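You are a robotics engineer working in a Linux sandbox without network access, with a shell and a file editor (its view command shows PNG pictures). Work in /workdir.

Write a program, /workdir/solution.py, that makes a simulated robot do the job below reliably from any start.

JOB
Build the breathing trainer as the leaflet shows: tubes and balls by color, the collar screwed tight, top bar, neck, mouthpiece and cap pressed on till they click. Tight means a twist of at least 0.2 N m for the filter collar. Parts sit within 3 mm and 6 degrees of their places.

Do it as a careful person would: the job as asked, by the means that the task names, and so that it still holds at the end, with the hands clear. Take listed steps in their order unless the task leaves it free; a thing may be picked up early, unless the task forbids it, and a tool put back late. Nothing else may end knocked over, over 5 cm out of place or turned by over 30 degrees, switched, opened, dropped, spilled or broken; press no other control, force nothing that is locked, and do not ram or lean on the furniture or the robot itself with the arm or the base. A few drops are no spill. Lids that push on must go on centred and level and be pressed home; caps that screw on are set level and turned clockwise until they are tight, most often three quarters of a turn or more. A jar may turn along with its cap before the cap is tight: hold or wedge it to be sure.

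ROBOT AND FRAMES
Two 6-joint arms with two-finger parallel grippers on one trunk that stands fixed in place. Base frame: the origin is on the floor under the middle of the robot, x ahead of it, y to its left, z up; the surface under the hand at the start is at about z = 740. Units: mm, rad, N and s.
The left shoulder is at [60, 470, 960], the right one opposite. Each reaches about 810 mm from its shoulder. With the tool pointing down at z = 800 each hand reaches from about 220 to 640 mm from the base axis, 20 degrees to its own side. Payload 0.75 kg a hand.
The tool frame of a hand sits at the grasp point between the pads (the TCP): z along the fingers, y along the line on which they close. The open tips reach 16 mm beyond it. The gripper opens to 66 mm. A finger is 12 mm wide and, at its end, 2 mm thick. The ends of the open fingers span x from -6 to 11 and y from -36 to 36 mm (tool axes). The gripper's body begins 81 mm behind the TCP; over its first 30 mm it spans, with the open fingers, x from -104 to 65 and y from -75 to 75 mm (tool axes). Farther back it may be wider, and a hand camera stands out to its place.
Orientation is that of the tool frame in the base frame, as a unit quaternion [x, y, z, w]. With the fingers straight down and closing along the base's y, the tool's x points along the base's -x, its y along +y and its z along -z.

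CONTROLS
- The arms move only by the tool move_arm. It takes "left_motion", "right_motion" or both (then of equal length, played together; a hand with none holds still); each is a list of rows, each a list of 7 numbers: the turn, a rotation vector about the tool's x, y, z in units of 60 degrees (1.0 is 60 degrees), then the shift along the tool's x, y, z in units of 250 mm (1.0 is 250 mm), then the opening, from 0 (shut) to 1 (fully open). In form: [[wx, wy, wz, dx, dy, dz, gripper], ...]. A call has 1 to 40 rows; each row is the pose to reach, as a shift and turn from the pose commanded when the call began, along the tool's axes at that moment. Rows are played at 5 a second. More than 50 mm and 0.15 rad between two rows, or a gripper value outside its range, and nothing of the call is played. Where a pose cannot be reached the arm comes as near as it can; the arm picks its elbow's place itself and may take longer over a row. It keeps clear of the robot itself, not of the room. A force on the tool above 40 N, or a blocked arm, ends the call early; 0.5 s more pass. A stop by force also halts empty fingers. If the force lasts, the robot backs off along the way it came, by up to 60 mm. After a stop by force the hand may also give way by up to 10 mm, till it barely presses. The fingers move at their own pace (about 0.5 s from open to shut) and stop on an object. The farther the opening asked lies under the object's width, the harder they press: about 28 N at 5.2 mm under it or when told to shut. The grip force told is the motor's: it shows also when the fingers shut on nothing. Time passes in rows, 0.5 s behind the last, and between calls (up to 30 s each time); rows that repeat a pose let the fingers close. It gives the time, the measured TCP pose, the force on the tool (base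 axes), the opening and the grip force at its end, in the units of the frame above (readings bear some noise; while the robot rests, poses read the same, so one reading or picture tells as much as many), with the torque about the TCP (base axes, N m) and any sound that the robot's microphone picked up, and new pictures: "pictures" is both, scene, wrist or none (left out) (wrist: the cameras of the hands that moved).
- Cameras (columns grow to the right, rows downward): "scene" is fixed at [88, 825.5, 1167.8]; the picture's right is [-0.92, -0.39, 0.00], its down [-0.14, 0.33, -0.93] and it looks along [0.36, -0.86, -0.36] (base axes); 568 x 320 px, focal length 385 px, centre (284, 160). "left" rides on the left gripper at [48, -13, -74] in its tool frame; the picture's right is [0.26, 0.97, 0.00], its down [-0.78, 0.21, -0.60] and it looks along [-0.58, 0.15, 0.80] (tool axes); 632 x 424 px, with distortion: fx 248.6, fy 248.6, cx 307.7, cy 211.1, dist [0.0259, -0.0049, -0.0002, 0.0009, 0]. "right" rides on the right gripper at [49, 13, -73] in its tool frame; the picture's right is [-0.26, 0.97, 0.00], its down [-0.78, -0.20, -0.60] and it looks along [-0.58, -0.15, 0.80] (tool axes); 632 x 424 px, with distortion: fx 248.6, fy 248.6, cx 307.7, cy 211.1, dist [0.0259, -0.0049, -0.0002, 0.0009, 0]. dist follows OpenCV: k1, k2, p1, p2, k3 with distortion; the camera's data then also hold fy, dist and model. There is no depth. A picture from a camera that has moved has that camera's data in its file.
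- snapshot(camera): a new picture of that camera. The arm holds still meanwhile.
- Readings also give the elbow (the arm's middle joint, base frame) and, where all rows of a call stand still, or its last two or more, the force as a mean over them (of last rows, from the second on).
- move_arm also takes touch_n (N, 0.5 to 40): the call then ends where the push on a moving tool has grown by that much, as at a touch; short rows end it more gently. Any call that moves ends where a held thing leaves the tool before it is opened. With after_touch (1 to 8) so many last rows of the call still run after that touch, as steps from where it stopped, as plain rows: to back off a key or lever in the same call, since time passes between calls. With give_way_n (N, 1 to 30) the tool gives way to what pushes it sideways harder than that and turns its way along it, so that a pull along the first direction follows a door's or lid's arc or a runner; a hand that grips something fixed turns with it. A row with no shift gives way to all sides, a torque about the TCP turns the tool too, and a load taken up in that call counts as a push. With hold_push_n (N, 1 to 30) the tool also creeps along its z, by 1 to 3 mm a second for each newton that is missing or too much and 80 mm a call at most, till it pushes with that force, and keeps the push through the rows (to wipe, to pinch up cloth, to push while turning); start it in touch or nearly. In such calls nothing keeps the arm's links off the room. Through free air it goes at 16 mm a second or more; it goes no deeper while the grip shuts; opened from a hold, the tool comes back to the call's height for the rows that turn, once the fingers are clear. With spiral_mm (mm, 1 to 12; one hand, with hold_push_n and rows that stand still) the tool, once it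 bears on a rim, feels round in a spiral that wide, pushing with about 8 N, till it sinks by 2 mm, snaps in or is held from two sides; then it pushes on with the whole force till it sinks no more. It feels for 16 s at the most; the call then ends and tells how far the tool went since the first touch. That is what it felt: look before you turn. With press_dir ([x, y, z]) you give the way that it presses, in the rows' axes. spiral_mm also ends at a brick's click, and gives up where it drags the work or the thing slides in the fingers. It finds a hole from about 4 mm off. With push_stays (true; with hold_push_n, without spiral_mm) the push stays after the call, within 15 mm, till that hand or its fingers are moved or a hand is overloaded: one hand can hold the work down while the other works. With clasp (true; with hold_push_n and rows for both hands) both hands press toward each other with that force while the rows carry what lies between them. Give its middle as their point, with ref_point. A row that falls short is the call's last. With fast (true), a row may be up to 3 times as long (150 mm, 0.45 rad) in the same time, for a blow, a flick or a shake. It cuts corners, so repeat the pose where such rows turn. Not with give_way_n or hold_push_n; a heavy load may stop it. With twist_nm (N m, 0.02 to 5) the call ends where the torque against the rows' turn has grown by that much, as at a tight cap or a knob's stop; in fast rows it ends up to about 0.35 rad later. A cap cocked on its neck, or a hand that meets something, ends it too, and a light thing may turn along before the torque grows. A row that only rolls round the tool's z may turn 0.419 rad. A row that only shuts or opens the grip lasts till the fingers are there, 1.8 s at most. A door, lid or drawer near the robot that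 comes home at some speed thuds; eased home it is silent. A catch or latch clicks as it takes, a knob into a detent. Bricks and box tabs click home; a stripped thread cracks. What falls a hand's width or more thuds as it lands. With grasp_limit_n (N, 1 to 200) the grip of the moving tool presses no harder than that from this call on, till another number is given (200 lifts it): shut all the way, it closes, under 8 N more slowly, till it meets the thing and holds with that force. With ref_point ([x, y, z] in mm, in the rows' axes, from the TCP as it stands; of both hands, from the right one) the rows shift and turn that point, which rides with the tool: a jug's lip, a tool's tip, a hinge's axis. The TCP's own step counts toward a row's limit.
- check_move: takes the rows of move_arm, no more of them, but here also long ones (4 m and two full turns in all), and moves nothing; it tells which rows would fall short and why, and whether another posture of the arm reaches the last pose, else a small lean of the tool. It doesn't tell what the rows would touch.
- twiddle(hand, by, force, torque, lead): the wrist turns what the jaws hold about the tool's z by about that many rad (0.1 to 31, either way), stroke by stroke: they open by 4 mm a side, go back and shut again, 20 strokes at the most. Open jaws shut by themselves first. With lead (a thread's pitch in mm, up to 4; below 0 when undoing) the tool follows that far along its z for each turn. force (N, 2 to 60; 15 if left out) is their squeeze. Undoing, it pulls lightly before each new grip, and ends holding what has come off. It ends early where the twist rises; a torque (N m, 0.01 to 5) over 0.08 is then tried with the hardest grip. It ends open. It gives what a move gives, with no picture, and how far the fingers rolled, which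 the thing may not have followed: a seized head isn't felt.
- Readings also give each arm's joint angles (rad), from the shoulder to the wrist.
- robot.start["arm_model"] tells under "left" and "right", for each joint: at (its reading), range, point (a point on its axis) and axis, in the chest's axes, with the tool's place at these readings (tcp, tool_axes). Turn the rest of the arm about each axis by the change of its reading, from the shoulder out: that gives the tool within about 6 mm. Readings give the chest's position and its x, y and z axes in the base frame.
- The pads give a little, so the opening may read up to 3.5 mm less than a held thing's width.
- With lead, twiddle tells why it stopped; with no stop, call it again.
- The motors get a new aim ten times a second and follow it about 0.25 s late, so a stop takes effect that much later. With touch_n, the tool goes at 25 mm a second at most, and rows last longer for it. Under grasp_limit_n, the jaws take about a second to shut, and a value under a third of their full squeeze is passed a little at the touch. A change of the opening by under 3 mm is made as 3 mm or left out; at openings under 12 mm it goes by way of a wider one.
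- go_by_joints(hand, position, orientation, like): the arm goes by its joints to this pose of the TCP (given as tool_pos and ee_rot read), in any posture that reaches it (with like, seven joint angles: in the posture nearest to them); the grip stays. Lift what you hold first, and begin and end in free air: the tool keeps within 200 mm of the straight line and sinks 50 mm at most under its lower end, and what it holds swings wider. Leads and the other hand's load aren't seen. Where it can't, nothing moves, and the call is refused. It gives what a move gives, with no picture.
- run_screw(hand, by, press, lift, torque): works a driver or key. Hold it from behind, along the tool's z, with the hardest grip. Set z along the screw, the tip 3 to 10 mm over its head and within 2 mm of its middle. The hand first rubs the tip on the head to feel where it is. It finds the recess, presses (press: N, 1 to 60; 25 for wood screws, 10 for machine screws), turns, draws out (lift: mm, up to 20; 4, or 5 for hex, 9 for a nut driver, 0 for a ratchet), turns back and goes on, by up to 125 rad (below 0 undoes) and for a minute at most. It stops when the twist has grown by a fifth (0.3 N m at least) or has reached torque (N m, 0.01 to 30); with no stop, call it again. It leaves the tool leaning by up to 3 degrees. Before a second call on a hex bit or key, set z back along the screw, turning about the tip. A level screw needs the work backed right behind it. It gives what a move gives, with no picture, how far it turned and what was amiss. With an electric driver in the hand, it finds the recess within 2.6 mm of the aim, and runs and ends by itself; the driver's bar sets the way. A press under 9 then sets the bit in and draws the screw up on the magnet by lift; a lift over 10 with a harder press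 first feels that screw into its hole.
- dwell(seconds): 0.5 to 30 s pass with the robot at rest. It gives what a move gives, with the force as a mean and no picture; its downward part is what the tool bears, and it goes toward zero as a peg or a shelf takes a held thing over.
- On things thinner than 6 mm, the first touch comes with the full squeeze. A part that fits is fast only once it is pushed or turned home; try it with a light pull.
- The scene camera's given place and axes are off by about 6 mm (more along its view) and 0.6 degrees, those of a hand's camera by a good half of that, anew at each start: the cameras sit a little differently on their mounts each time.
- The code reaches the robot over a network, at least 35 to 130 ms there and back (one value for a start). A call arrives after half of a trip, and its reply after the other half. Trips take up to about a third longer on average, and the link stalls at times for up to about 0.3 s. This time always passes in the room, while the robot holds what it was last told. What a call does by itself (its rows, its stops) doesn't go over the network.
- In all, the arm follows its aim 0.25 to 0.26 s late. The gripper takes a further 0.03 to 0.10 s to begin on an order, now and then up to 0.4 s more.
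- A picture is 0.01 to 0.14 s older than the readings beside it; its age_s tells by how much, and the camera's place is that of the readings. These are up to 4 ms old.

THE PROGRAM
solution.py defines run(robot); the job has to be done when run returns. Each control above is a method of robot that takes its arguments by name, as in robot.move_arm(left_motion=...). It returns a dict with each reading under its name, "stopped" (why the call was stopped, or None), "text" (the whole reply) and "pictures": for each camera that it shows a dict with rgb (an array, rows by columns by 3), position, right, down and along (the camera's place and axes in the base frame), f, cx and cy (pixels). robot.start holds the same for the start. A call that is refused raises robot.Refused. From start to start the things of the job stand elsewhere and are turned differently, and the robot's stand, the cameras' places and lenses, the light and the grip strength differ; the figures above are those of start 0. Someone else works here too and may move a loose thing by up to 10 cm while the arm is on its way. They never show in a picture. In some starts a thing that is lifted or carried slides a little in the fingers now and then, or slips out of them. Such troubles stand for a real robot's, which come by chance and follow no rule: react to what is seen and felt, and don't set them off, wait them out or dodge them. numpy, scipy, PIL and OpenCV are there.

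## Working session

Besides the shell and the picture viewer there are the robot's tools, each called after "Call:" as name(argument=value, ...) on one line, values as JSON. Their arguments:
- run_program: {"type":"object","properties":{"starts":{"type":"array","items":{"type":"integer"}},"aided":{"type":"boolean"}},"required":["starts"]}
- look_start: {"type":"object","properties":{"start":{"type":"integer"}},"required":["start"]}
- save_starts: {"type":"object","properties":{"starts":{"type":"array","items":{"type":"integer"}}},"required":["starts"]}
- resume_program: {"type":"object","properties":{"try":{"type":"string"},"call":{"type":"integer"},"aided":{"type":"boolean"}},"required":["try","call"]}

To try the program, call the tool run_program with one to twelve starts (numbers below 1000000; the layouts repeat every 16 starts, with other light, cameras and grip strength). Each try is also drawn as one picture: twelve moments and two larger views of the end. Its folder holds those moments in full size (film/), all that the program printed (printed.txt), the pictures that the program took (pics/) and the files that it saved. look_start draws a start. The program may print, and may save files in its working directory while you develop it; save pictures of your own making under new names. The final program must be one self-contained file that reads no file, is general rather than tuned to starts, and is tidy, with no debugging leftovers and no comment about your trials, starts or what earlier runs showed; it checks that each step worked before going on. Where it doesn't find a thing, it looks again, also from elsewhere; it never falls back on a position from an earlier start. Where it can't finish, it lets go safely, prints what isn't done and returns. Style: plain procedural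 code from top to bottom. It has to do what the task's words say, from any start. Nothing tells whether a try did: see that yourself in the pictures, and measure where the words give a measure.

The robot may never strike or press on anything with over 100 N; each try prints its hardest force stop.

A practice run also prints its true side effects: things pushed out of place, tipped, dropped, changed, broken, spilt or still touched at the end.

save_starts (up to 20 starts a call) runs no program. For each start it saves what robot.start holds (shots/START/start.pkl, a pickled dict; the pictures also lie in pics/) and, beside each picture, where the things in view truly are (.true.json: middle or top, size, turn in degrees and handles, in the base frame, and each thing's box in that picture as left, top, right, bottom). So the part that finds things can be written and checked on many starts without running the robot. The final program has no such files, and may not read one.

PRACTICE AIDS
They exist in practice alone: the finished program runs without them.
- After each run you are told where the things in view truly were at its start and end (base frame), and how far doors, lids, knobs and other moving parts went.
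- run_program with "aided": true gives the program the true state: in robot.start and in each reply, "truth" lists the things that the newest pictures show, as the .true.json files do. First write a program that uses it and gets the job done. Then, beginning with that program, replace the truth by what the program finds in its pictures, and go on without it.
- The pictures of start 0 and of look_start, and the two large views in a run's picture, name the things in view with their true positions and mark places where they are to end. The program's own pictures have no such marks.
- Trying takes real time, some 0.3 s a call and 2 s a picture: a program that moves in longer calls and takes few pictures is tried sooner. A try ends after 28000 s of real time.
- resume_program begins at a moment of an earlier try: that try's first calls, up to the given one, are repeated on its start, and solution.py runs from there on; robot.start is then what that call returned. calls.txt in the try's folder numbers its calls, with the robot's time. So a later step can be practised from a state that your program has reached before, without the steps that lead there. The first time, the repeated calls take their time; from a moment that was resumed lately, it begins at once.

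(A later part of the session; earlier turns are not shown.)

View /workdir/runs/002_start0/film.png

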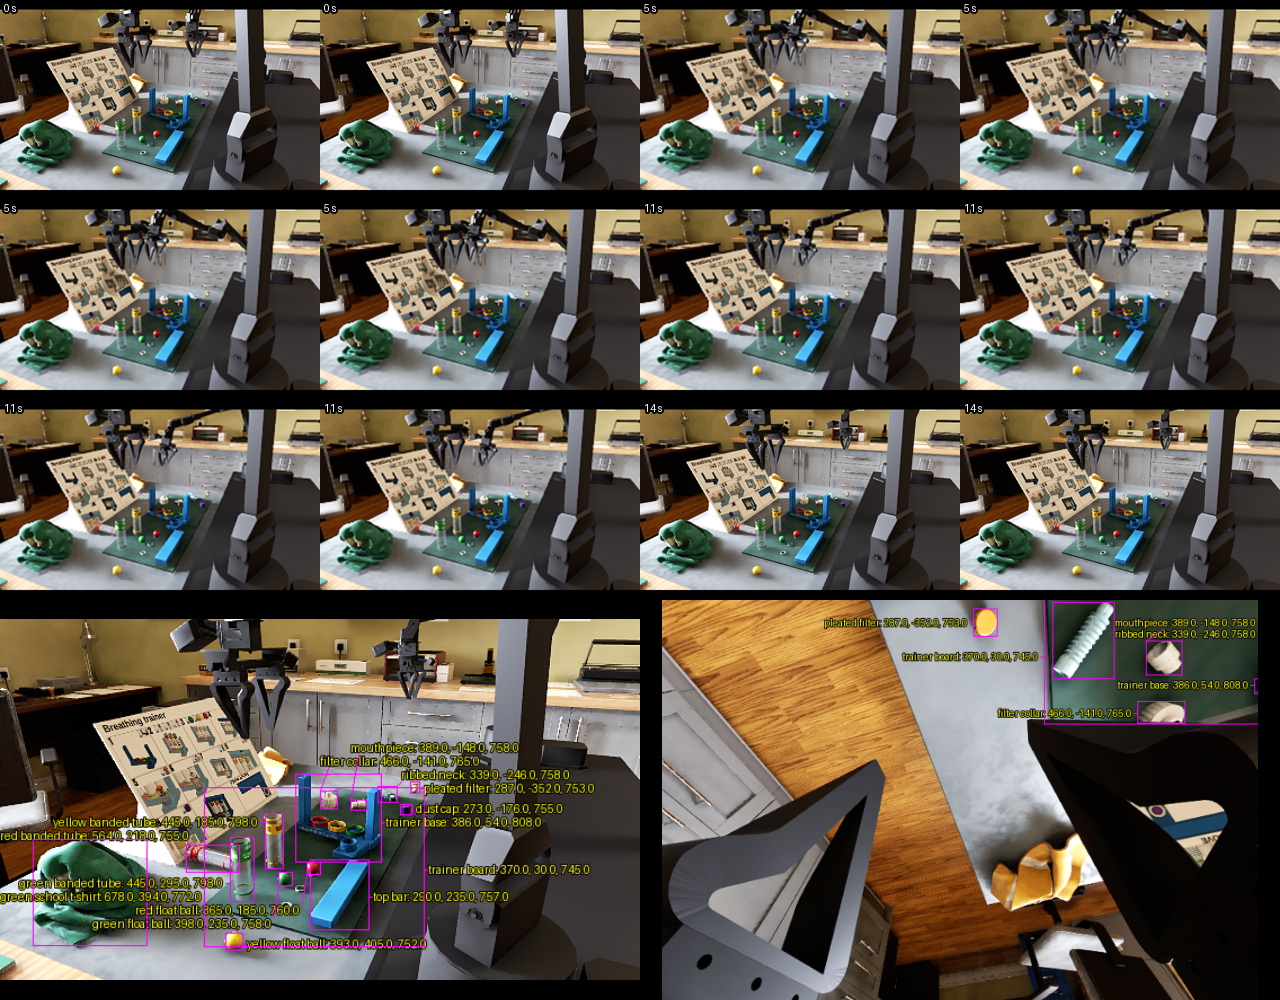

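```bash
cd /workdir; cat > kin.py <<'EOF'
import numpy as np
from scipy.spatial.transform import Rotation as Rot
def fk_model(m,q):
    R=np.eye(3); t=np.zeros(3)
    for i in range(7):
        a=np.array(m['axis'][i]); 
        if not a.any(): continue
        p=np.array(m['point'][i]); Ri=Rot.from_rotvec(a/np.linalg.norm(a)*(q[i]-m['at'][i])).as_matrix()
        t=t+R@(p-Ri@p); R=R@Ri
    return R@np.array(m['tcp'])+t+[0,0,960.2], R@np.array(m['tool_axes']).T
EOF
python3 -c "
import pickle,numpy as np
from kin import *
np.set_printoptions(precision=3,suppress=True)
for i in (0,1,2,5):
  s=pickle.load(open(f'shots/{i}/start.pkl','rb'))
  print(i,s['chest position'],s['chest axes'])
  for h in('left','right'):
    m=s['arm_model'][h]
    P=np.array(m['point']); print(h,P[1],np.linalg.norm(P[3]-P[1]),np.linalg.norm(P[5]-P[3]),np.linalg.norm(P[5]-m['tcp']))
    for q in ([0]*7,[0,0,0,1,0,0,0],[.3,0,0,1,.3,0.5,0],[0,0,0,1,0,0.5,0.3]):
        p,R=fk_model(m,q); 
        if i==0: print(q,p,R.T.ravel())
for i in range(16):
  s=pickle.load(open(f'shots/{i}/start.pkl','rb'))
  print(i,s['left_tool_pos'],s['right_tool_pos'],s['arm_model']['left']['point'][1],s['pictures']['scene']['position'],s['pictures']['scene']['f'],s['pictures']['left']['f'],s['pictures']['right']['f'],s['pictures']['left']['cx'],s['pictures']['left']['cy'],s['pictures']['left']['dist'],s['pictures']['left']['rgb'].shape)
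  for h in ('left','right'):
    p=np.array(s[h+'_tool_pos']);R=Rot.from_quat(s[h+'_ee_rot']).as_matrix();c=s['pictures'][h]
    print('    ',R.T@(c['position']-p),R.T@c['right'],R.T@c['along'])
"
```

```text
0 [0.1, 0.0, 960.2] [[1.0, 0.0, 0.0], [0.0, 1.0, 0.0], [0.0, 0.0, 1.0]]
left [ 60. 470.   0.] 305.8204375119492 299.9700818415063 199.8234470726596
[0, 0, 0, 0, 0, 0, 0] [ 119.487  470.011 1759.953] [ 1.    -0.001  0.001  0.001  1.    -0.    -0.001  0.     1.   ]
[0, 0, 0, 1, 0, 0, 0] [ 540.094  469.998 1530.282] [ 0.541 -0.001 -0.841  0.     1.    -0.001  0.841  0.     0.541]
[0.3, 0, 0, 1, 0.3, 0.5, 0] [ 537.875  292.551 1440.049] [-0.029 -0.263 -0.964  0.435  0.865 -0.249  0.9   -0.426  0.09 ]
[0, 0, 0, 1, 0, 0.5, 0.3] [ 571.278  470.009 1436.459] [ 0.068 -0.296 -0.953  0.021  0.955 -0.296  0.997  0.     0.072]
right [  60. -470.    0.] 305.8668174222238 299.95296297919776 199.7154475747933
[0, 0, 0, 0, 0, 0, 0] [ 119.4   -469.972 1759.879] [ 1.     0.001  0.001 -0.001  1.     0.    -0.001 -0.     1.   ]
[0, 0, 0, 1, 0, 0, 0] [ 539.932 -469.964 1530.321] [ 0.541  0.001 -0.841 -0.     1.     0.001  0.841  0.     0.541]
[0.3, 0, 0, 1, 0.3, 0.5, 0] [ 537.739 -292.584 1440.177] [-0.029  0.264 -0.964 -0.435  0.865  0.25   0.9    0.427  0.09 ]
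[0, 0, 0, 1, 0, 0.5, 0.3] [ 571.152 -469.988 1436.56 ] [ 0.068  0.296 -0.953 -0.021  0.955  0.296  0.997 -0.     0.072]
1 [0.0, 0.0, 960.0] [[1.0, 0.0, 0.0], [0.0, 1.0, 0.0], [0.0, 0.0, 1.0]]
left [ 60. 470.   0.] 305.88512549648436 300.0341480565171 199.72443516004748
right [  60. -470.    0.] 305.8269608782064 300.00874987239956 199.82594926585486
2 [-0.2, 0.1, 959.9] [[1.0, 0.0, 0.0], [0.0, 1.0, 0.0], [0.0, 0.0, 1.0]]
left [ 60. 470.   0.] 305.86956370322304 299.9958333043977 199.72976743590326
right [  60. -470.    0.] 305.86004969593523 299.99983333328703 199.82006906214403
5 [0.0, 0.1, 960.2] [[1.0, 0.0, 0.0], [0.0, 1.0, 0.0], [0.0, 0.0, 1.0]]
left [ 60. 470.   0.] 305.8703156568156 299.9987499973958 199.72007911073936
right [  60. -470.    0.] 305.90045766556153 299.9721487071758 199.72345881242896
0 [403.2, 242.2, 1038.4] [322.7, -143.3, 1008.0] [60.0, 470.0, 0.0] [  88.   825.5 1167.8] 384.7 248.6 248.6 307.7 211.1 [ 0.026 -0.005 -0.     0.001  0.   ] (424, 632, 3)
     [ 48.589 -12.354 -73.744] [ 0.255  0.967 -0.   ] [-0.576  0.152  0.803]
     [ 48.684  13.508 -73.119] [-0.257  0.966  0.001] [-0.576 -0.154  0.803]
1 [319.0, 152.1, 1025.4] [344.7, -71.2, 981.1] [60.0, 470.0, 0.0] [ 291.4 -716.1 1243.8] 349.4 248.6 248.6 307.7 211.1 [ 0.026 -0.005 -0.     0.001  0.   ] (424, 632, 3)
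     [ 48.966 -12.908 -73.97 ] [ 0.255  0.967 -0.001] [-0.576  0.153  0.803]
     [ 45.784  12.789 -70.22 ] [-0.257  0.966 -0.001] [-0.576 -0.152  0.804]
2 [281.3, 65.5, 1055.3] [382.0, -166.6, 982.2] [60.0, 470.0, 0.0] [ 113.7 -852.6 1138.2] 378.7 248.6 248.6 307.7 211.1 [ 0.026 -0.005 -0.     0.001  0.   ] (424, 632, 3)
     [ 48.835 -13.612 -73.837] [0.256 0.967 0.001] [-0.576  0.152  0.803]
     [ 49.366  13.157 -73.942] [-0.256  0.967  0.001] [-0.575 -0.153  0.804]
3 [346.4, 234.1, 1069.2] [334.2, -111.3, 1038.1] [60.0, 470.0, 0.0] [ 196.8 -657.4 1119.8] 401.7 248.6 248.6 307.7 211.1 [ 0.026 -0.005 -0.     0.001  0.   ] (424, 632, 3)
     [ 47.915 -12.902 -73.93 ] [0.257 0.966 0.001] [-0.577  0.153  0.802]
     [ 48.517  12.103 -73.763] [-0.255  0.967  0.002] [-0.577 -0.154  0.802]
4 [317.0, 155.7, 1020.2] [317.3, -154.4, 1065.5] [60.0, 470.0, 0.0] [  47.5 -823.8 1073.6] 439.6 248.6 248.6 307.7 211.1 [ 0.026 -0.005 -0.     0.001  0.   ] (424, 632, 3)
     [ 48.116 -12.605 -74.078] [0.256 0.967 0.   ] [-0.576  0.152  0.803]
     [ 48.264  12.3   -73.772] [-0.258  0.966  0.   ] [-0.576 -0.154  0.803]
5 [323.4, 142.5, 1032.8] [308.4, -172.7, 1059.6] [60.0, 470.0, 0.0] [ 245.6  731.7 1208.4] 417.5 248.6 248.6 307.7 211.1 [ 0.026 -0.005 -0.     0.001  0.   ] (424, 632, 3)
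     [ 48.988 -12.655 -73.743] [ 0.257  0.966 -0.001] [-0.576  0.154  0.802]
     [ 48.236  13.405 -73.781] [-0.256  0.967 -0.001] [-0.576 -0.152  0.803]
6 [317.6, 153.7, 1070.5] [361.3, -208.0, 1008.4] [60.0, 470.0, 0.0] [ 149.8 -826.6 1134.4] 439.6 248.6 248.6 307.7 211.1 [ 0.026 -0.005 -0.     0.001  0.   ] (424, 632, 3)
     [ 48.285 -13.252 -73.756] [ 0.257  0.966 -0.001] [-0.576  0.154  0.803]
     [ 48.833  12.409 -73.472] [-0.256  0.967 -0.002] [-0.576 -0.151  0.803]
7 [419.0, 275.6, 1024.0] [275.6, -85.6, 1050.2] [60.0, 470.0, 0.0] [  54.1  772.8 1176.1] 404.0 248.6 248.6 307.7 211.1 [ 0.026 -0.005 -0.     0.001  0.   ] (424, 632, 3)
     [ 48.832 -13.403 -73.628] [ 0.258  0.966 -0.001] [-0.577  0.155  0.802]
     [ 48.988  13.164 -73.597] [-0.255  0.967 -0.002] [-0.578 -0.151  0.802]
8 [300.1, 187.7, 1078.8] [271.1, -98.2, 1055.5] [60.0, 470.0, 0.0] [ 289.7  849.9 1270.7] 370.0 248.6 248.6 307.7 211.1 [ 0.026 -0.005 -0.     0.001  0.   ] (424, 632, 3)
     [ 48.765 -13.508 -73.979] [ 0.259  0.966 -0.001] [-0.577  0.155  0.802]
     [ 49.135  12.867 -73.395] [-0.252  0.968 -0.002] [-0.578 -0.149  0.802]
9 [403.6, 214.8, 1005.6] [346.3, -62.1, 980.8] [60.0, 470.0, 0.0] [ 300.5 -757.4 1115.3] 374.6 248.6 248.6 307.7 211.1 [ 0.026 -0.005 -0.     0.001  0.   ] (424, 632, 3)
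     [ 47.638 -13.095 -74.04 ] [ 0.258  0.966 -0.001] [-0.576  0.155  0.803]
     [ 48.438  12.104 -73.773] [-0.255  0.967  0.001] [-0.576 -0.152  0.803]
10 [307.6, 174.4, 1097.2] [330.8, -121.3, 981.9] [60.0, 470.0, 0.0] [  45.8  717.9 1219.9] 379.3 248.6 248.6 307.7 211.1 [ 0.026 -0.005 -0.     0.001  0.   ] (424, 632, 3)
     [ 48.269 -12.453 -74.144] [ 0.256  0.967 -0.001] [-0.577  0.153  0.803]
     [ 47.861  12.599 -73.679] [-0.257  0.966  0.001] [-0.577 -0.154  0.802]
11 [340.5, 93.3, 1026.0] [401.1, -242.7, 1030.0] [60.0, 470.0, 0.0] [  91.6  796.1 1186.4] 422.7 248.6 248.6 307.7 211.1 [ 0.026 -0.005 -0.     0.001  0.   ] (424, 632, 3)
     [ 48.635 -13.659 -73.81 ] [ 0.256  0.967 -0.   ] [-0.576  0.153  0.803]
     [ 49.334  13.104 -73.719] [-0.257  0.966  0.001] [-0.576 -0.154  0.803]
12 [317.4, 155.6, 1057.5] [272.7, -93.6, 1064.5] [60.0, 470.0, 0.0] [ 252.2  796.8 1234.3] 358.3 248.6 248.6 307.7 211.1 [ 0.026 -0.005 -0.     0.001  0.   ] (424, 632, 3)
     [ 48.966 -13.207 -74.074] [ 0.256  0.967 -0.   ] [-0.576  0.152  0.803]
     [ 48.985  13.567 -73.403] [-0.256  0.967 -0.   ] [-0.576 -0.153  0.803]
13 [369.5, 194.5, 1029.7] [370.3, -191.6, 1028.3] [60.0, 470.0, 0.0] [ 331.5 -793.3 1102.3] 419.3 248.6 248.6 307.7 211.1 [ 0.026 -0.005 -0.     0.001  0.   ] (424, 632, 3)
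     [ 48.589 -13.35  -74.154] [0.258 0.966 0.001] [-0.576  0.153  0.803]
     [ 49.233  12.758 -73.544] [-0.255  0.967  0.   ] [-0.577 -0.152  0.802]
14 [275.1, 87.3, 1052.8] [260.1, -125.0, 1073.4] [60.0, 470.0, 0.0] [  99.2 -808.  1118.5] 415.6 248.6 248.6 307.7 211.1 [ 0.026 -0.005 -0.     0.001  0.   ] (424, 632, 3)
     [ 48.235 -13.359 -73.709] [ 0.256  0.967 -0.001] [-0.577  0.153  0.802]
     [ 49.438  12.314 -73.459] [-0.256  0.967  0.   ] [-0.577 -0.153  0.802]
15 [279.4, 72.6, 1054.3] [324.0, -139.3, 1048.2] [60.0, 470.0, 0.0] [ 175.4  729.9 1148. ] 374.2 248.6 248.6 307.7 211.1 [ 0.026 -0.005 -0.     0.001  0.   ] (424, 632, 3)
     [ 48.14  -12.505 -73.771] [ 0.256  0.967 -0.002] [-0.576  0.154  0.803]
     [ 47.637  12.654 -73.45 ] [-0.256  0.967  0.001] [-0.576 -0.153  0.803]
```

```bash
cd /workdir; cat > lib.py <<'EOF'
import numpy as np, cv2, pickle, time, json
from scipy.spatial.transform import Rotation as Rot
np.set_printoptions(precision=1,suppress=True,linewidth=160)
SIDE={'left':-1,'right':1}
LIM=np.array([[-3.054,3.054],[-1.815,1.221],[0.035,3.106],[-3.054,3.054],[-1.832,2.199],[-3.054,3.054]])
def rx(a): c,s=np.cos(a),np.sin(a); return np.array([[1,0,0],[0,c,-s],[0,s,c]])
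def ry(a): c,s=np.cos(a),np.sin(a); return np.array([[c,0,s],[0,1,0],[-s,0,c]])
def rz(a): c,s=np.cos(a),np.sin(a); return np.array([[c,-s,0],[s,c,0],[0,0,1]])
D=np.pi/180
def shoulder(h): return np.array([60,-470*SIDE[h],960.])
def fk(h,q):
    s=SIDE[h]
    A=rz(s*q[0])@ry(q[1]); B=A@ry(q[2]); R=B@rz(s*q[3])@ry(q[4])@rz(s*q[5])
    return shoulder(h)+A@[59.55,0,300]+B@[0,0,300]+R[:,2]*199.75,R
def ik(h,p,R):
    s=SIDE[h]; w=p-199.75*R[:,2]-shoulder(h); L=np.hypot(59.55,300); off=np.arctan2(59.55,300)
    r=np.hypot(w[0],w[1]); d=np.hypot(r,w[2]); c=(d*d-L*L-9e4)/(600*L)
    if abs(c)>1: return []
    e=np.arccos(c); q0=np.arctan2(w[1],w[0]); q1=np.arctan2(r,w[2])-np.arctan2(300*np.sin(e),L+300*c)-off; q2=e+off
    M=(rz(q0)@ry(q1+q2)).T@R
    out=[]
    for g in(1,-1):
        out.append(np.array([s*q0,q1,q2,s*np.arctan2(g*M[1,2],g*M[0,2]),g*np.arccos(np.clip(M[2,2],-1,1)),s*np.arctan2(g*M[2,1],-g*M[2,0])]))
    return [q for q in out if np.all(q>LIM[:,0]) and np.all(q<LIM[:,1])]
def down(yaw=0,pitch=0):
    return rz(yaw*D)@ry(-pitch*D)@np.diag([-1.,1,-1])
def pose(r,h): return np.array(r[h+'_tool_pos'],float),Rot.from_quat(r[h+'_ee_rot']).as_matrix()
def joints(r,h): return np.delete(np.array(r[h+'_joint angles'],float),2)
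EOF
python3 -c "
from lib import *
np.set_printoptions(precision=3)
s=pickle.load(open('shots/0/start.pkl','rb'))
for h in SIDE:
    q=joints(s,h); p,R=fk(h,q); print(p,pose(s,h)[0],Rot.from_matrix(R.T@pose(s,h)[1]).as_rotvec(),ik(h,*pose(s,h)),q)
print(ik('right',np.array([468.7,-57.6,1001.0]),Rot.from_quat([0.001,0.992,0.002,0.129]).as_matrix()))
"
cat > dev_head.py <<'EOF'
class Bot:
    def __init__(s,robot):
        s.robot=robot; s.r=robot.start; s.g={h:s.r[h+'_opening']/66.1 for h in SIDE}; s.log=[]
    def keep(s,r,tag=''):
        if 'left_tool_pos' in r: s.r=r
        s.log.append(dict(tag=tag,**{k:v for k,v in r.items()}))
        return r
    def go(s,h,p,R,g=None,hold=2,step=35,show=False,**k):
        p0,R0=pose(s.r,h)
        if g is not None: s.g[h]=g
        if not ik(h,np.array(p,float),R): print('UNREACH',h,p); return None
        d=R0.T@(np.array(p)-p0); w=Rot.from_matrix(R0.T@R).as_rotvec()
        n=int(max(np.linalg.norm(d)/step,np.linalg.norm(w)/0.12))+1
        rows=[list(w*(i+1)/n/(np.pi/3))+list(d*(i+1)/n/250)+[min(1,s.g[h])] for i in range(n)]
        rows+=[rows[-1]]*hold
        r=s.keep(s.robot.move_arm(**{h+'_motion':rows},**k),h)
        p1,R1=pose(r,h)
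        print(r['time_s'],'go',h,np.array(p),'err',p1-p,Rot.from_matrix(R1@R.T).as_rotvec()/D,'F',r[h+'_force'],'open',r[h+'_opening'],r['stopped'])
        if show or 'reach' in r['text']: print(r['text'])
        return r
    def save(s,n='log.pkl'): pickle.dump(s.log,open(n,'wb'))
EOF
cat > body.py <<'EOF'
def run(robot):
    b=Bot(robot); b.keep(robot.start)
    b.go('right',[330,-250,1020],down(0,0))
    n=np.array([-0.85,0,0.53]); u=np.array([0.53,0,0.85]); c=np.array([707,44,878.])
    def view(h,y,v,dist,yaw=0):
        R=down(yaw,45); cam=c+u*v+[0,y,0]+n*dist
        b.go(h,cam-R@[48,13*SIDE[h],-74],R,pictures='wrist')
    view('left',0,0,300)
    for v,ys in((75,(150,50,-50)),(-10,(-50,50,150)),(-70,(100,))):
        for y in ys: view('left',y,v,160)
    b.go('left',[400,330,1050],down(0,0))
    for v,ys in((75,(-150,)),(-10,(-150,-70)),(-70,(-100,))):
        for y in ys: view('right',y,v,160)
    b.save()
EOF
cat lib.py dev_head.py body.py > solution.py
```

```text
[ 403.494  242.476 1038.468] [ 403.2  242.2 1038.4] [ 0.    -0.002  0.001] [array([ 0.587,  0.189,  1.4  , -0.003,  1.567,  0.583])] [ 0.586  0.19   1.398 -0.002  1.569  0.583]
[ 322.328 -143.468 1008.484] [ 322.7 -143.3 1008. ] [-0.002 -0.002  0.002] [array([ 0.894,  0.218,  1.461, -0.   ,  1.473,  0.89 ])] [0.894 0.218 1.459 0.    1.477 0.888]
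[array([ 0.856,  0.768,  0.602, -0.192,  1.596,  0.836]), array([ 0.856,  0.768,  0.602,  2.95 , -1.596, -2.306])]
```

Call:
run_program(starts=[0], aided=true)

```text
start 0: the program ran to its end; ended at 20 s after 9 calls; force stops 0; side effects: none; picture: runs/003_start0/film.png
truly, at the start (base frame, mm): trainer base middle [386.0, 54.0, 808.0], turned 171.0 degrees; red banded tube middle [564.0, 218.0, 755.0], turned 87.0 degrees; red float ball middle [365.0, 185.0, 760.0], turned -90.0 degrees; yellow banded tube middle [445.0, 185.0, 798.0], turned -90.0 degrees; yellow float ball middle [393.0, 405.0, 752.0], turned -176.0 degrees; green banded tube middle [445.0, 295.0, 798.0], turned -90.0 degrees; green float ball middle [398.0, 235.0, 758.0], turned -90.0 degrees; pleated filter middle [287.0, -352.0, 753.0], turned -55.0 degrees; top bar middle [290.0, 235.0, 757.0], turned -90.0 degrees; filter collar middle [466.0, -141.0, 765.0], turned -19.0 degrees; ribbed neck middle [339.0, -246.0, 758.0], turned -135.0 degrees; mouthpiece middle [389.0, -148.0, 758.0], turned 130.0 degrees; dust cap middle [273.0, -176.0, 755.0], turned -147.0 degrees; trainer board middle [370.0, 30.0, 745.0], turned -90.0 degrees; green school t-shirt middle [678.0, 394.0, 772.0], its own corners (two of the hem, then the upper outer ends) [[599.0, 390.0, 741.0], [671.0, 398.0, 741.0], [727.0, 296.0, 741.0], [623.0, 471.0, 741.0]], the middle of its top edge [762.0, 371.0, 745.0], 20% lying open; trainer leaflet middle [719.0, 44.0, 873.0], turned -90.0 degrees
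truly, at the end (base frame, mm): trainer base middle [386.0, 54.0, 808.0], turned 171.0 degrees; red banded tube middle [564.0, 218.0, 755.0], turned 87.0 degrees; red float ball middle [365.0, 185.0, 760.0], turned -90.0 degrees; yellow banded tube middle [445.0, 185.0, 798.0], turned -90.0 degrees; yellow float ball middle [393.0, 405.0, 752.0], turned -176.0 degrees; green banded tube middle [445.0, 295.0, 798.0], turned -90.0 degrees; green float ball middle [398.0, 235.0, 758.0], turned -90.0 degrees; pleated filter middle [287.0, -352.0, 753.0], turned -55.0 degrees; top bar middle [290.0, 235.0, 757.0], turned -90.0 degrees; filter collar middle [466.0, -141.0, 765.0], turned -19.0 degrees; ribbed neck middle [339.0, -246.0, 758.0], turned -135.0 degrees; mouthpiece middle [389.0, -148.0, 758.0], turned 130.0 degrees; dust cap middle [273.0, -176.0, 755.0], turned -147.0 degrees; trainer leaflet middle [719.0, 44.0, 873.0], turned -90.0 degrees; trainer board middle [370.0, 30.0, 745.0], turned -90.0 degrees; striped face towel middle [766.0, -339.0, 764.0], its own corners [[831.0, -231.0, 743.0], [762.0, -385.0, 742.0], [805.0, -449.0, 743.0], [680.0, -205.0, 746.0]], 28% lying open
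1.8 go right [ 330 -250 1020] err [-0.3  2.7 -2.8] [-0.5  0.7  0.2] F [5.8, 5.4, 1.3] open 66.1 None
4.3 go left [ 538.3   57.  1018.6] err [-2.6  1.8 -0.6] [ 0.6  0.7 -0.1] F [-7.7, 8.0, -2.3] open 66.1 None
6.7 go left [ 697.   207.  1008.2] err [ 2.9 -0.1  1.2] [-0.5 -0.2  0.3] F [-13.9, 8.3, -2.3] open 66.1 None
UNREACH left [ 697.   107.  1008.2]
UNREACH left [ 697.     7.  1008.2]
UNREACH left [652.    7.  935.9]
8.5 go left [652.  107.  935.9] err [-0.6 -1.8 -0.4] [ 0.   0.1 -0.4] F [-6.7, 5.0, 1.2] open 66.1 None
10.2 go left [652.  207.  935.9] err [ -0.4   2.8 -14.9] [0.4 0.8 0.9] F [12.3, -6.6, -1.5] open 66.1 None
11.8 go left [620.2 157.  884.9] err [ 0.9 -2.7 20.2] [-0.5 -1.4 -0.5] F [0.6, -0.5, 2.7] open 66.1 None
14.9 go left [ 400  330 1050] err [  3.4  -0.9 -10.1] [ 0.1  0.1 -0.2] F [6.6, -3.1, 2.1] open 66.1 None
UNREACH right [ 697.  -119.  1008.2]
18.1 go right [ 652.  -119.   935.9] err [ 1.3 -2.2  5.5] [ 0.4  0.1 -0.3] F [-6.5, -4.4, 0.6] open 66.1 None
UNREACH right [652.  -39.  935.9]
19.7 go right [620.2 -69.  884.9] err [ 0.7 -0.6  1.8] [ 0.2 -0.   0.2] F [-9.0, -7.7, 1.0] open 66.1 None
```

```bash
cd /workdir; ls runs/003_start0 runs/003_start0/pics/*.png; cat > mont.py <<'EOF'
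import sys,cv2,numpy as np
# mont.py out cols scale rot files...
out,cols,sc,rot=sys.argv[1],int(sys.argv[2]),float(sys.argv[3]),int(sys.argv[4])
ims=[]
for f in sys.argv[5:]:
    crop=None
    if '@' in f: f,c=f.split('@'); crop=list(map(int,c.split(',')))
    im=cv2.imread(f)
    if crop: im=im[crop[1]:crop[3],crop[0]:crop[2]]
    if rot: im=im[::-1,::-1]
    im=cv2.resize(im,None,fx=sc,fy=sc,interpolation=cv2.INTER_CUBIC if sc>1 else cv2.INTER_AREA)
    cv2.putText(im,f.split('/')[-1][:-4],(3,12),0,0.45,(0,255,255),1)
    ims.append(im)
H=max(i.shape[0] for i in ims);W=max(i.shape[1] for i in ims)
ims=[cv2.copyMakeBorder(i,0,H-i.shape[0],0,W-i.shape[1],0) for i in ims]
while len(ims)%cols: ims.append(ims[0]*0)
cv2.imwrite(out,np.vstack([np.hstack(ims[i:i+cols]) for i in range(0,len(ims),cols)]))
EOF
python3 mont.py v/a.png 2 1.3 1 $(ls runs/003_start0/pics/*.png | grep -v 000_)
```

```text
runs/003_start0/pics/000_left.png
runs/003_start0/pics/000_right.png
runs/003_start0/pics/000_scene.png
runs/003_start0/pics/002_left.png
runs/003_start0/pics/003_left.png
runs/003_start0/pics/005_left.png
runs/003_start0/pics/006_left.png
runs/003_start0/pics/007_left.png
runs/003_start0/pics/010_right.png
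runs/003_start0/pics/012_right.png

runs/003_start0:
calls.txt
film
film.png
log.pkl
pics
printed.txt
solution.py
```

View /workdir/v/a.png

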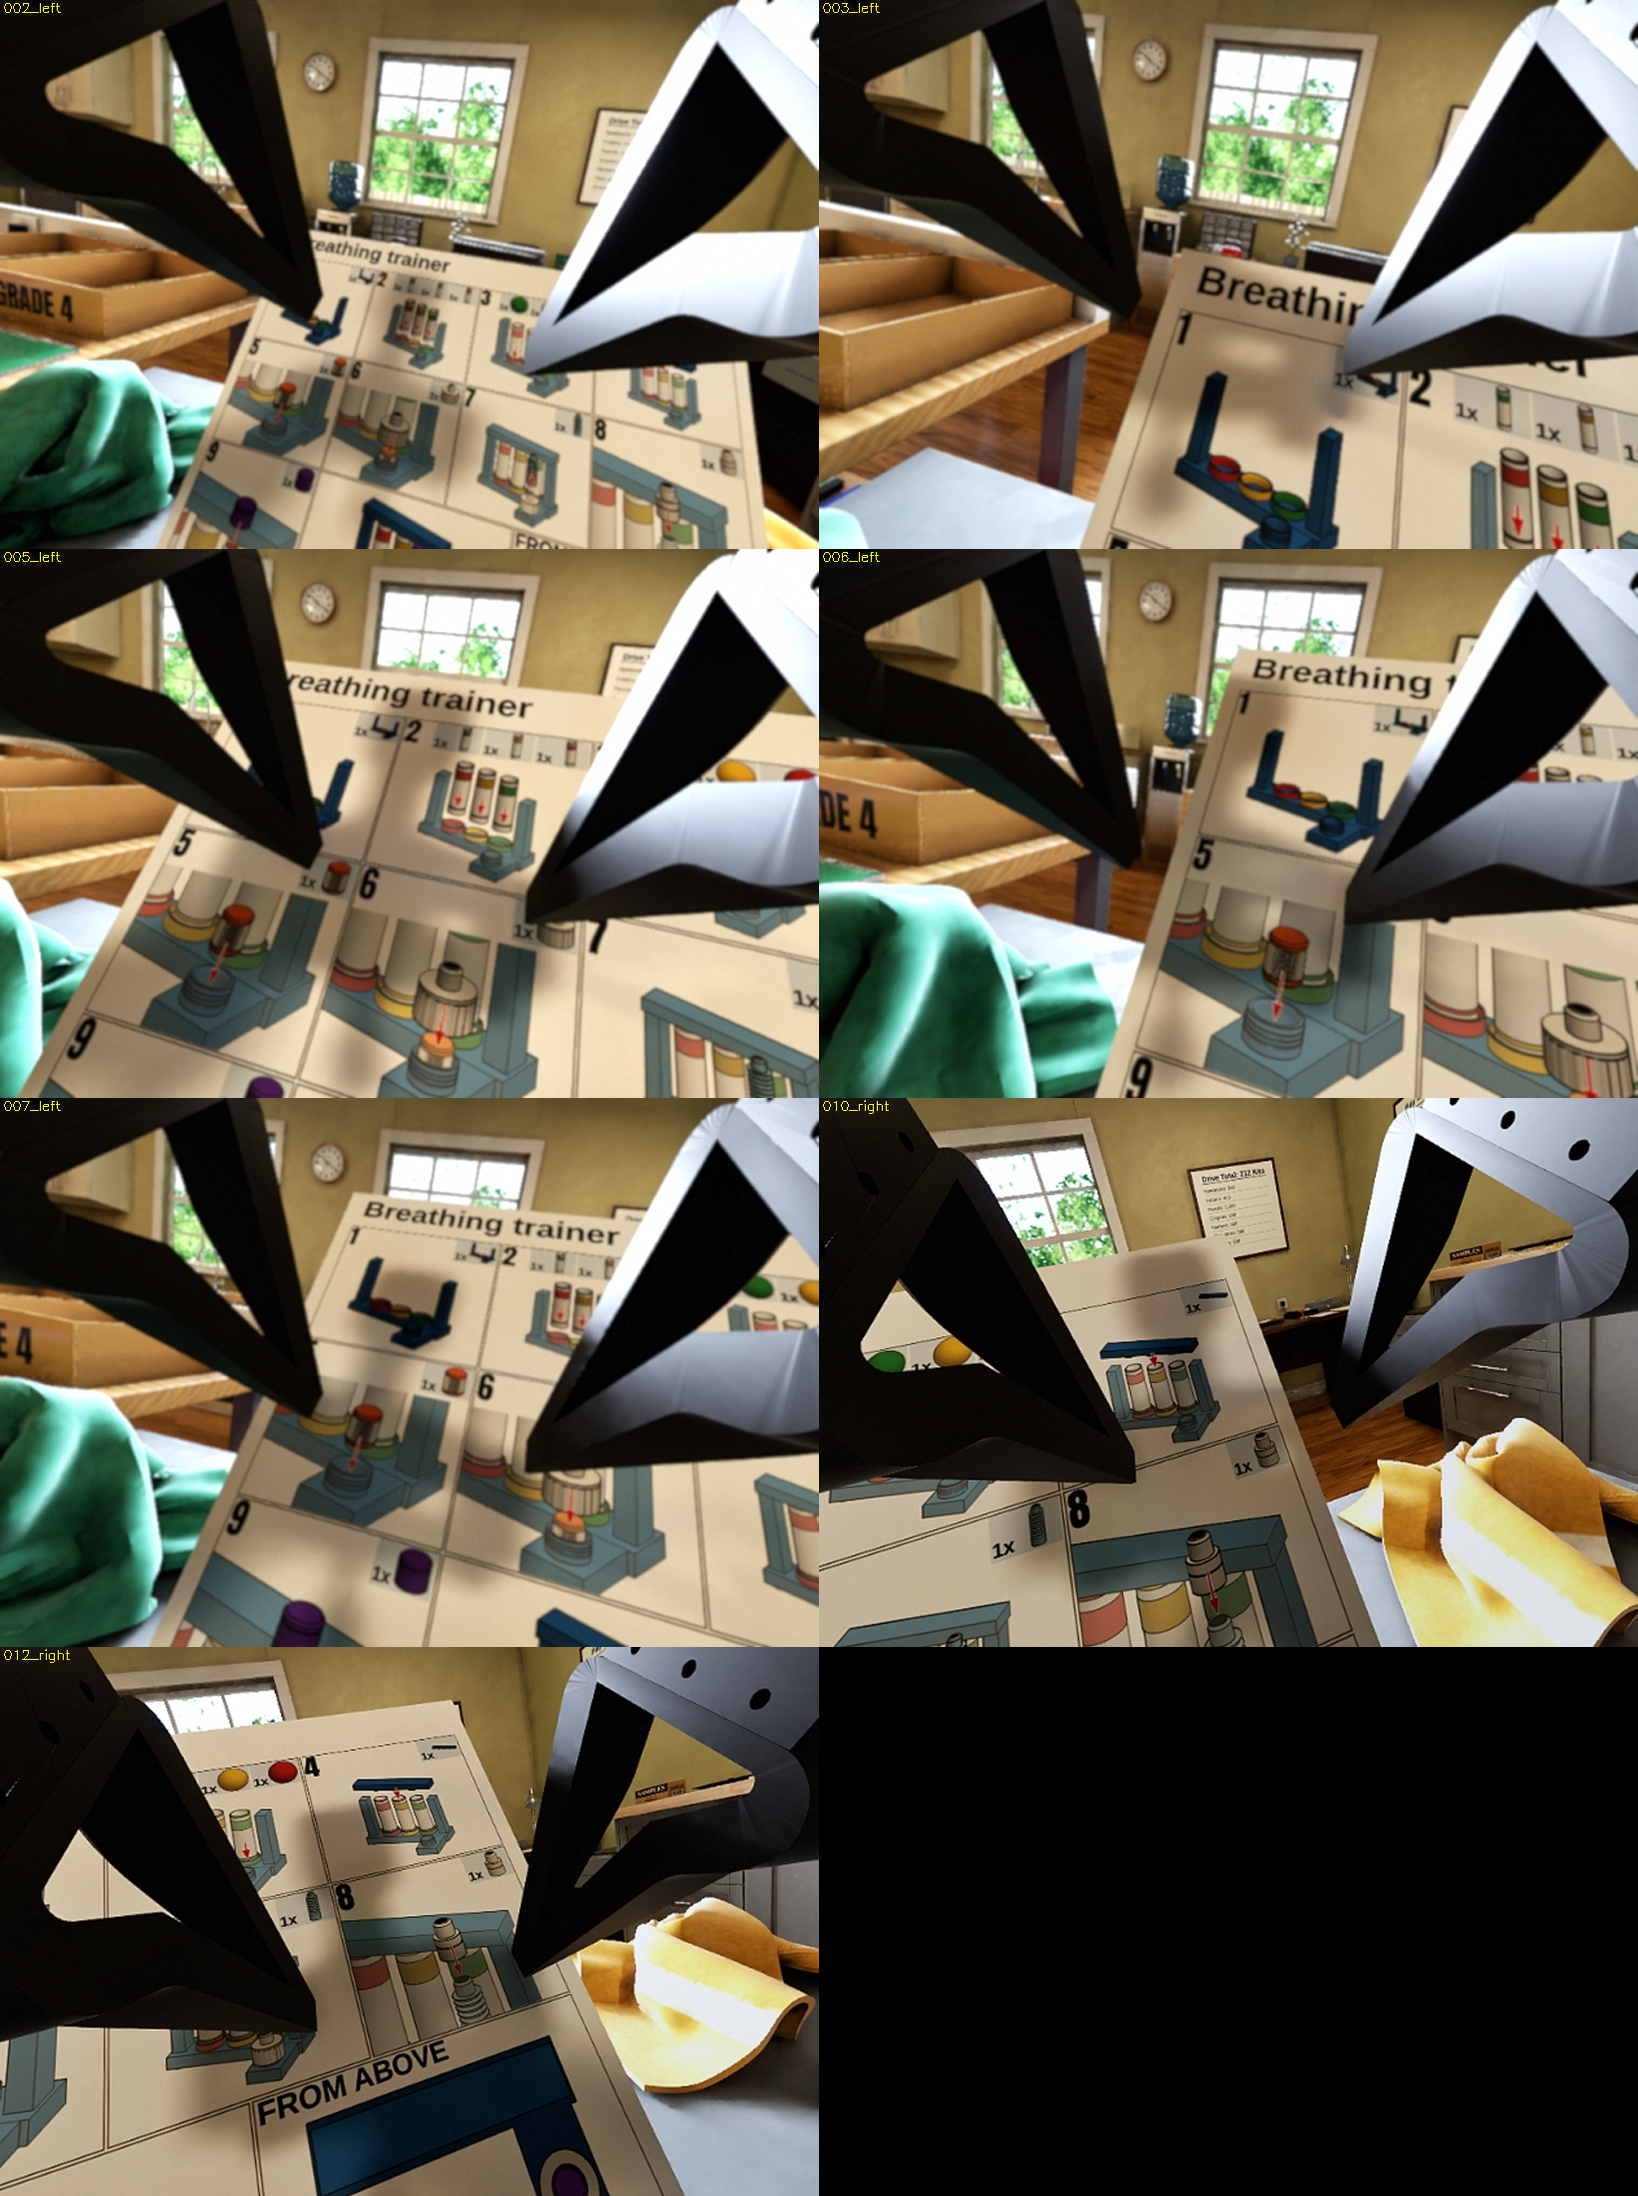

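```bash
cd /workdir; python3 - <<'EOF'
import cv2,numpy as np
for h in('right','left'):
    ims=[]
    for i in range(16):
        im=cv2.imread(f'shots/{i}/pics/000_{h}.png')[:250]
        im=cv2.resize(im,None,fx=.8,fy=.8,interpolation=cv2.INTER_AREA); cv2.putText(im,str(i),(3,15),0,.6,(0,255,255),2); ims.append(im)
    cv2.imwrite(f'v/{h}.png',np.vstack([np.hstack(ims[r*4:r*4+4]) for r in range(4)]))
EOF
```

```text
(no output)
```

View /workdir/v/right.png

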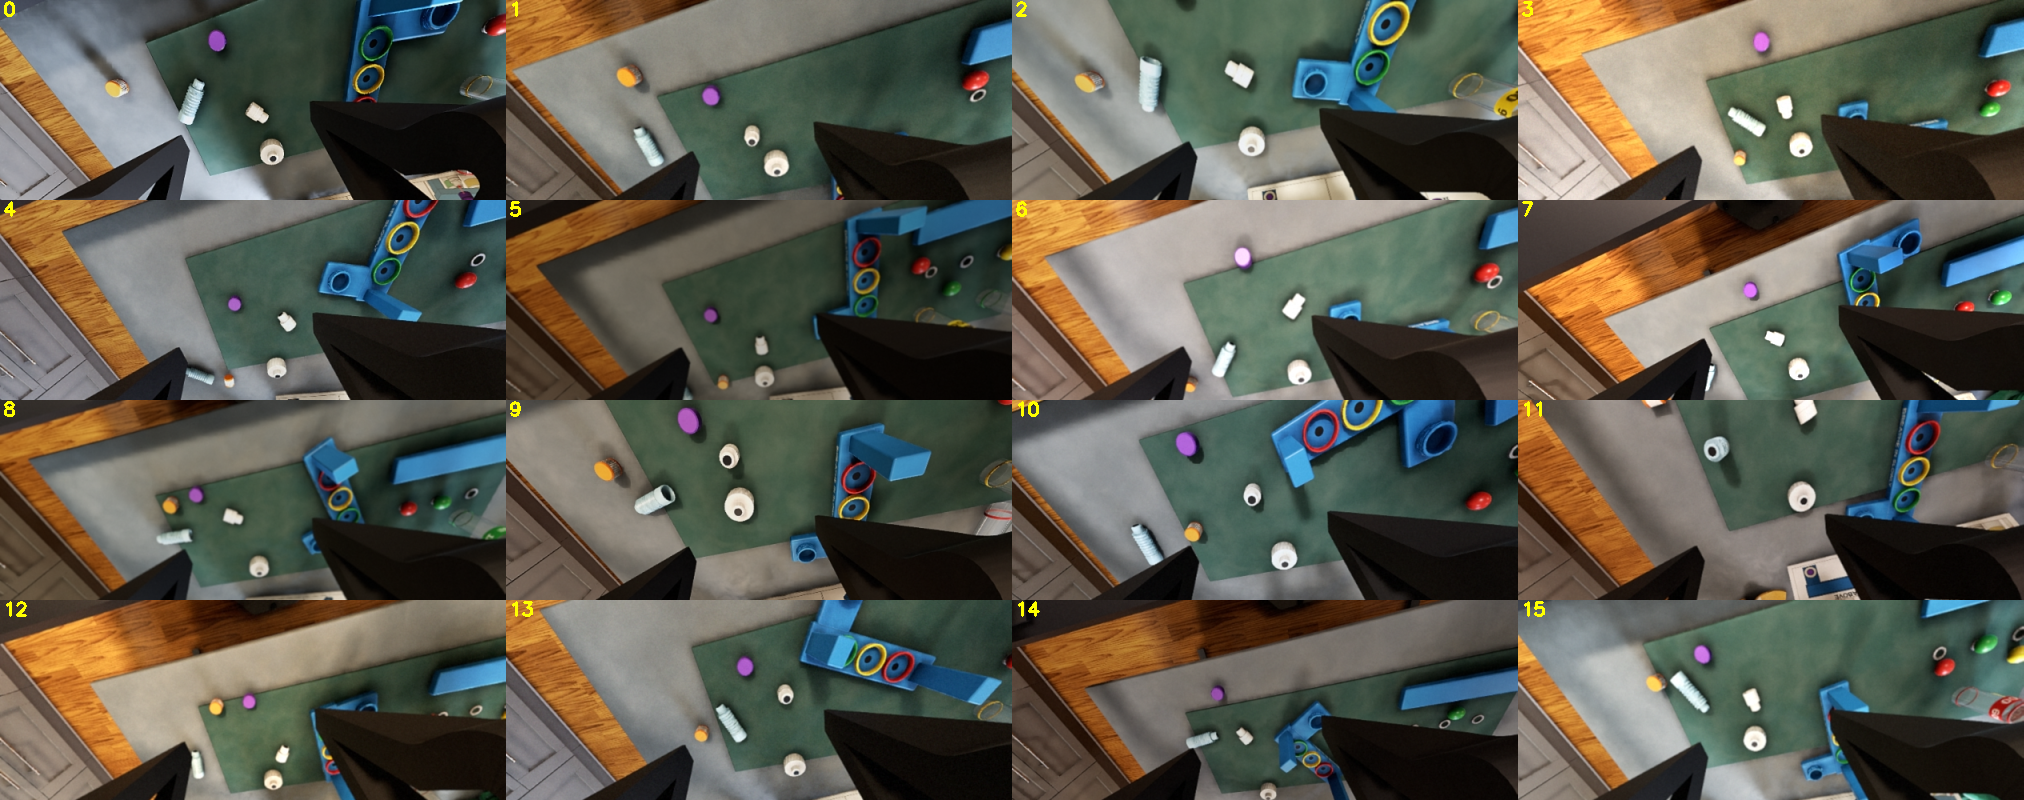

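View /workdir/v/left.png

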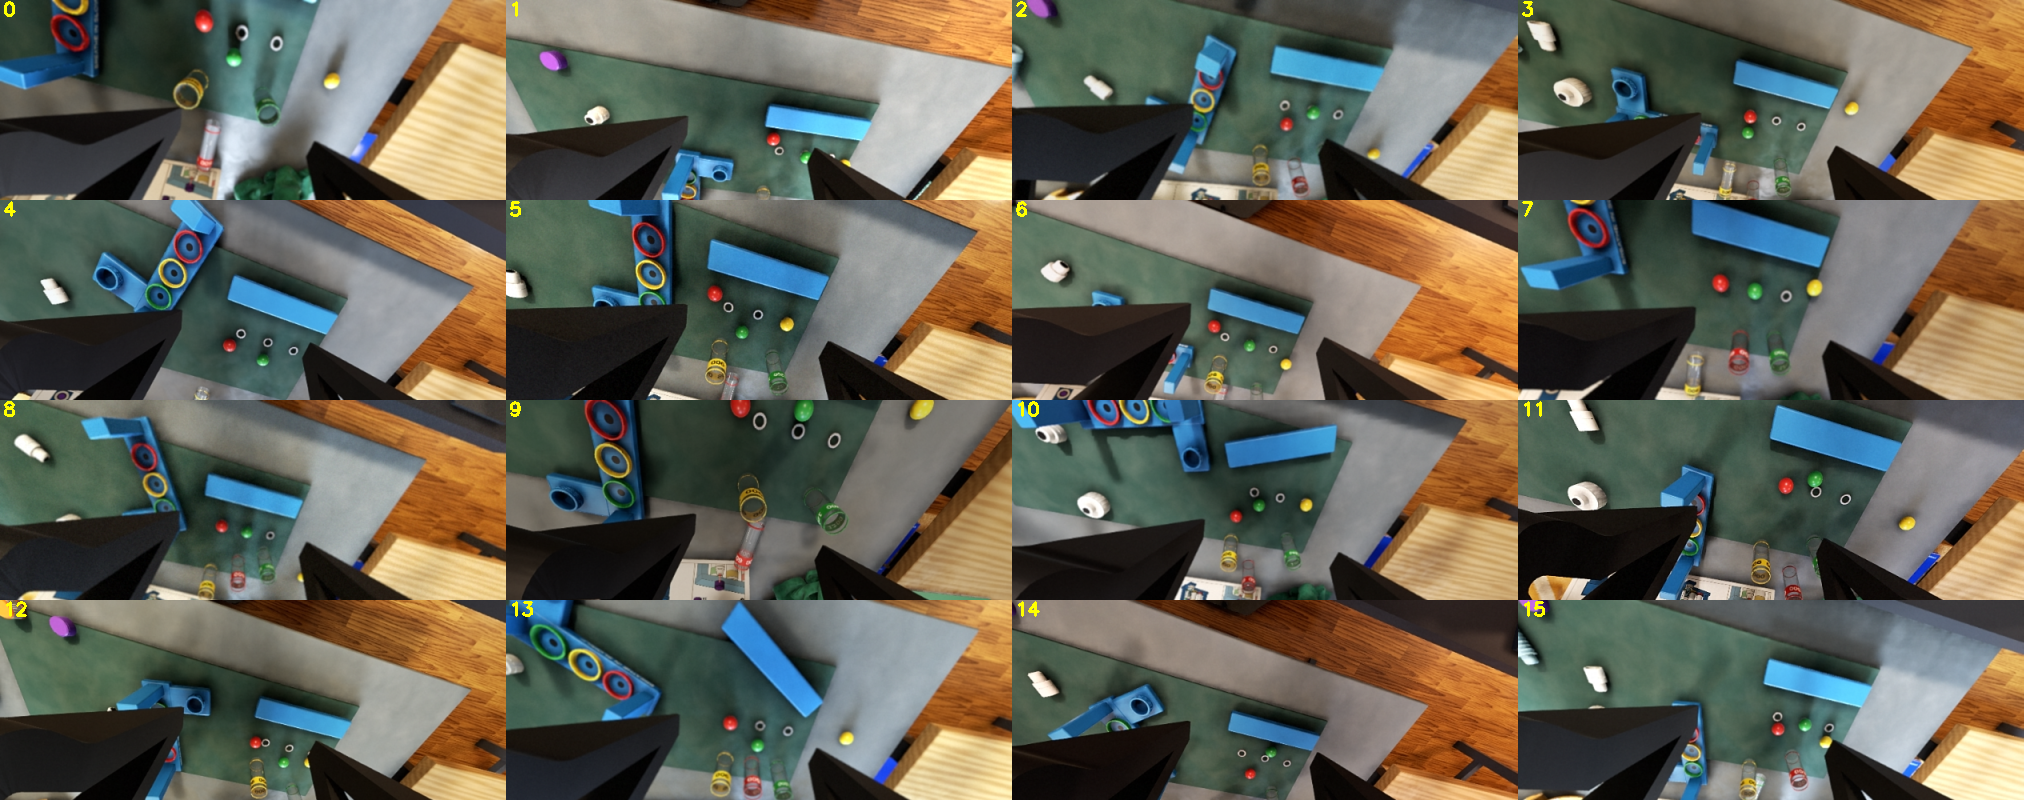

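```bash
cd /workdir; cat > dev_head.py <<'EOF'
class Bot:
    def __init__(s,robot):
        s.robot=robot; s.r=robot.start; s.g={h:min(1,s.r[h+'_opening']/66.1) for h in SIDE}; s.log=[]
        s.cmd={h:pose(s.r,h) for h in SIDE}; s.truth={}
        s.keep(s.r,'start')
    def keep(s,r,tag=''):
        if 'left_tool_pos' in r: s.r=r
        for o in r.get('truth') or []: s.truth[o['name']]=o
        s.log.append(dict(tag=tag,cmd=dict(s.cmd),**{k:v for k,v in r.items()}))
        return r
    def path_ok(s,h,p,R):
        p0,R0=s.cmd[h]; w=Rot.from_matrix(R0.T@R).as_rotvec(); q=joints(s.r,h)
        for t in np.linspace(0,1,25):
            Q=ik(h,p0+(p-p0)*t,R0@Rot.from_rotvec(w*t).as_matrix())
            if not Q: return False
            q2=min(Q,key=lambda a:np.abs(a-q).max())
            if np.abs(q2-q).max()>0.5 or q2[2]<0.35: return False
            q=q2
        return True
    def go(s,h,p,R,g=None,hold=2,step=35,show=False,check=True,**k):
        p0,R0=s.cmd[h]; p=np.array(p,float)
        if g is not None: s.g[h]=g
        if check and not s.path_ok(h,p,R): print('UNREACH',h,p); return None
        d=R0.T@(p-p0); w=Rot.from_matrix(R0.T@R).as_rotvec()
        n=int(max(np.linalg.norm(d)/step,np.linalg.norm(w)/0.12))+1
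        rows=[list(w*(i+1)/n/(np.pi/3))+list(d*(i+1)/n/250)+[min(1,s.g[h])] for i in range(n)]
        rows+=[rows[-1]]*hold
        r=s.robot.move_arm(**{h+'_motion':rows},**k)
        s.cmd[h]=(p,R); s.keep(r,h)
        p1,R1=pose(r,h)
        print(r['time_s'],'go',h,np.array(p),'err',p1-p,Rot.from_matrix(R1@R.T).as_rotvec()/D,'F',r[h+'_force'],'open',r[h+'_opening'],r['stopped'])
        if show or 'reach' in r['text']: print(r['text'])
        return r
    def save(s,n='log.pkl'): pickle.dump(s.log,open(n,'wb'))
EOF
cat > body.py <<'EOF'
def run(robot):
    b=Bot(robot); T=dict(b.truth)
    t0=time.time()
    b.go('left',[330,330,1020],down(0,0))
    b.go('right',[330,-250,1000],down(0,0))
    def view(h,c,yaw,pitch,dist,zmin):
        R=down(yaw,pitch); p=np.array(c)-R[:,2]*dist-R@[10,0,0]; p[2]=max(p[2],zmin)
        return b.go(h,p,R,pictures='wrist')
    c=np.array(T['trainer base']['centre']); c[2]=780
    for yaw,pitch in((60,0),(60,30),(20,30),(-20,10),(-60,-10),(20,0),(100,20),(140,0),(170,-15),(100,0),(60,45)):
        view('right',c,yaw,pitch,130,910)
    b.go('right',[330,-250,950],down(30,0))
    for n in('filter collar','mouthpiece','dust cap','ribbed neck','pleated filter'):
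        c=np.array(T[n]['centre'])
        view('right',c,30,0,50,820)
        view('right',c,30,35,50,810)
    b.go('right',[330,-300,1000],down(0,0))
    c=np.array(T['trainer base']['centre']); c[2]=780
    for yaw,pitch in((-60,0),(-60,30),(-20,25),(-100,20)):
        view('left',c,yaw,pitch,130,910)
    b.go('left',[330,250,950],down(-30,0))
    for n in('red banded tube','yellow banded tube','green banded tube','top bar'):
        c=np.array(T[n]['centre'])
        view('left',c,-30,15,110,890)
        view('left',c,-30,35,110,890)
    b.save(); print('real',time.time()-t0)
EOF
cat lib.py dev_head.py body.py > solution.py
```

```text
(no output)
```

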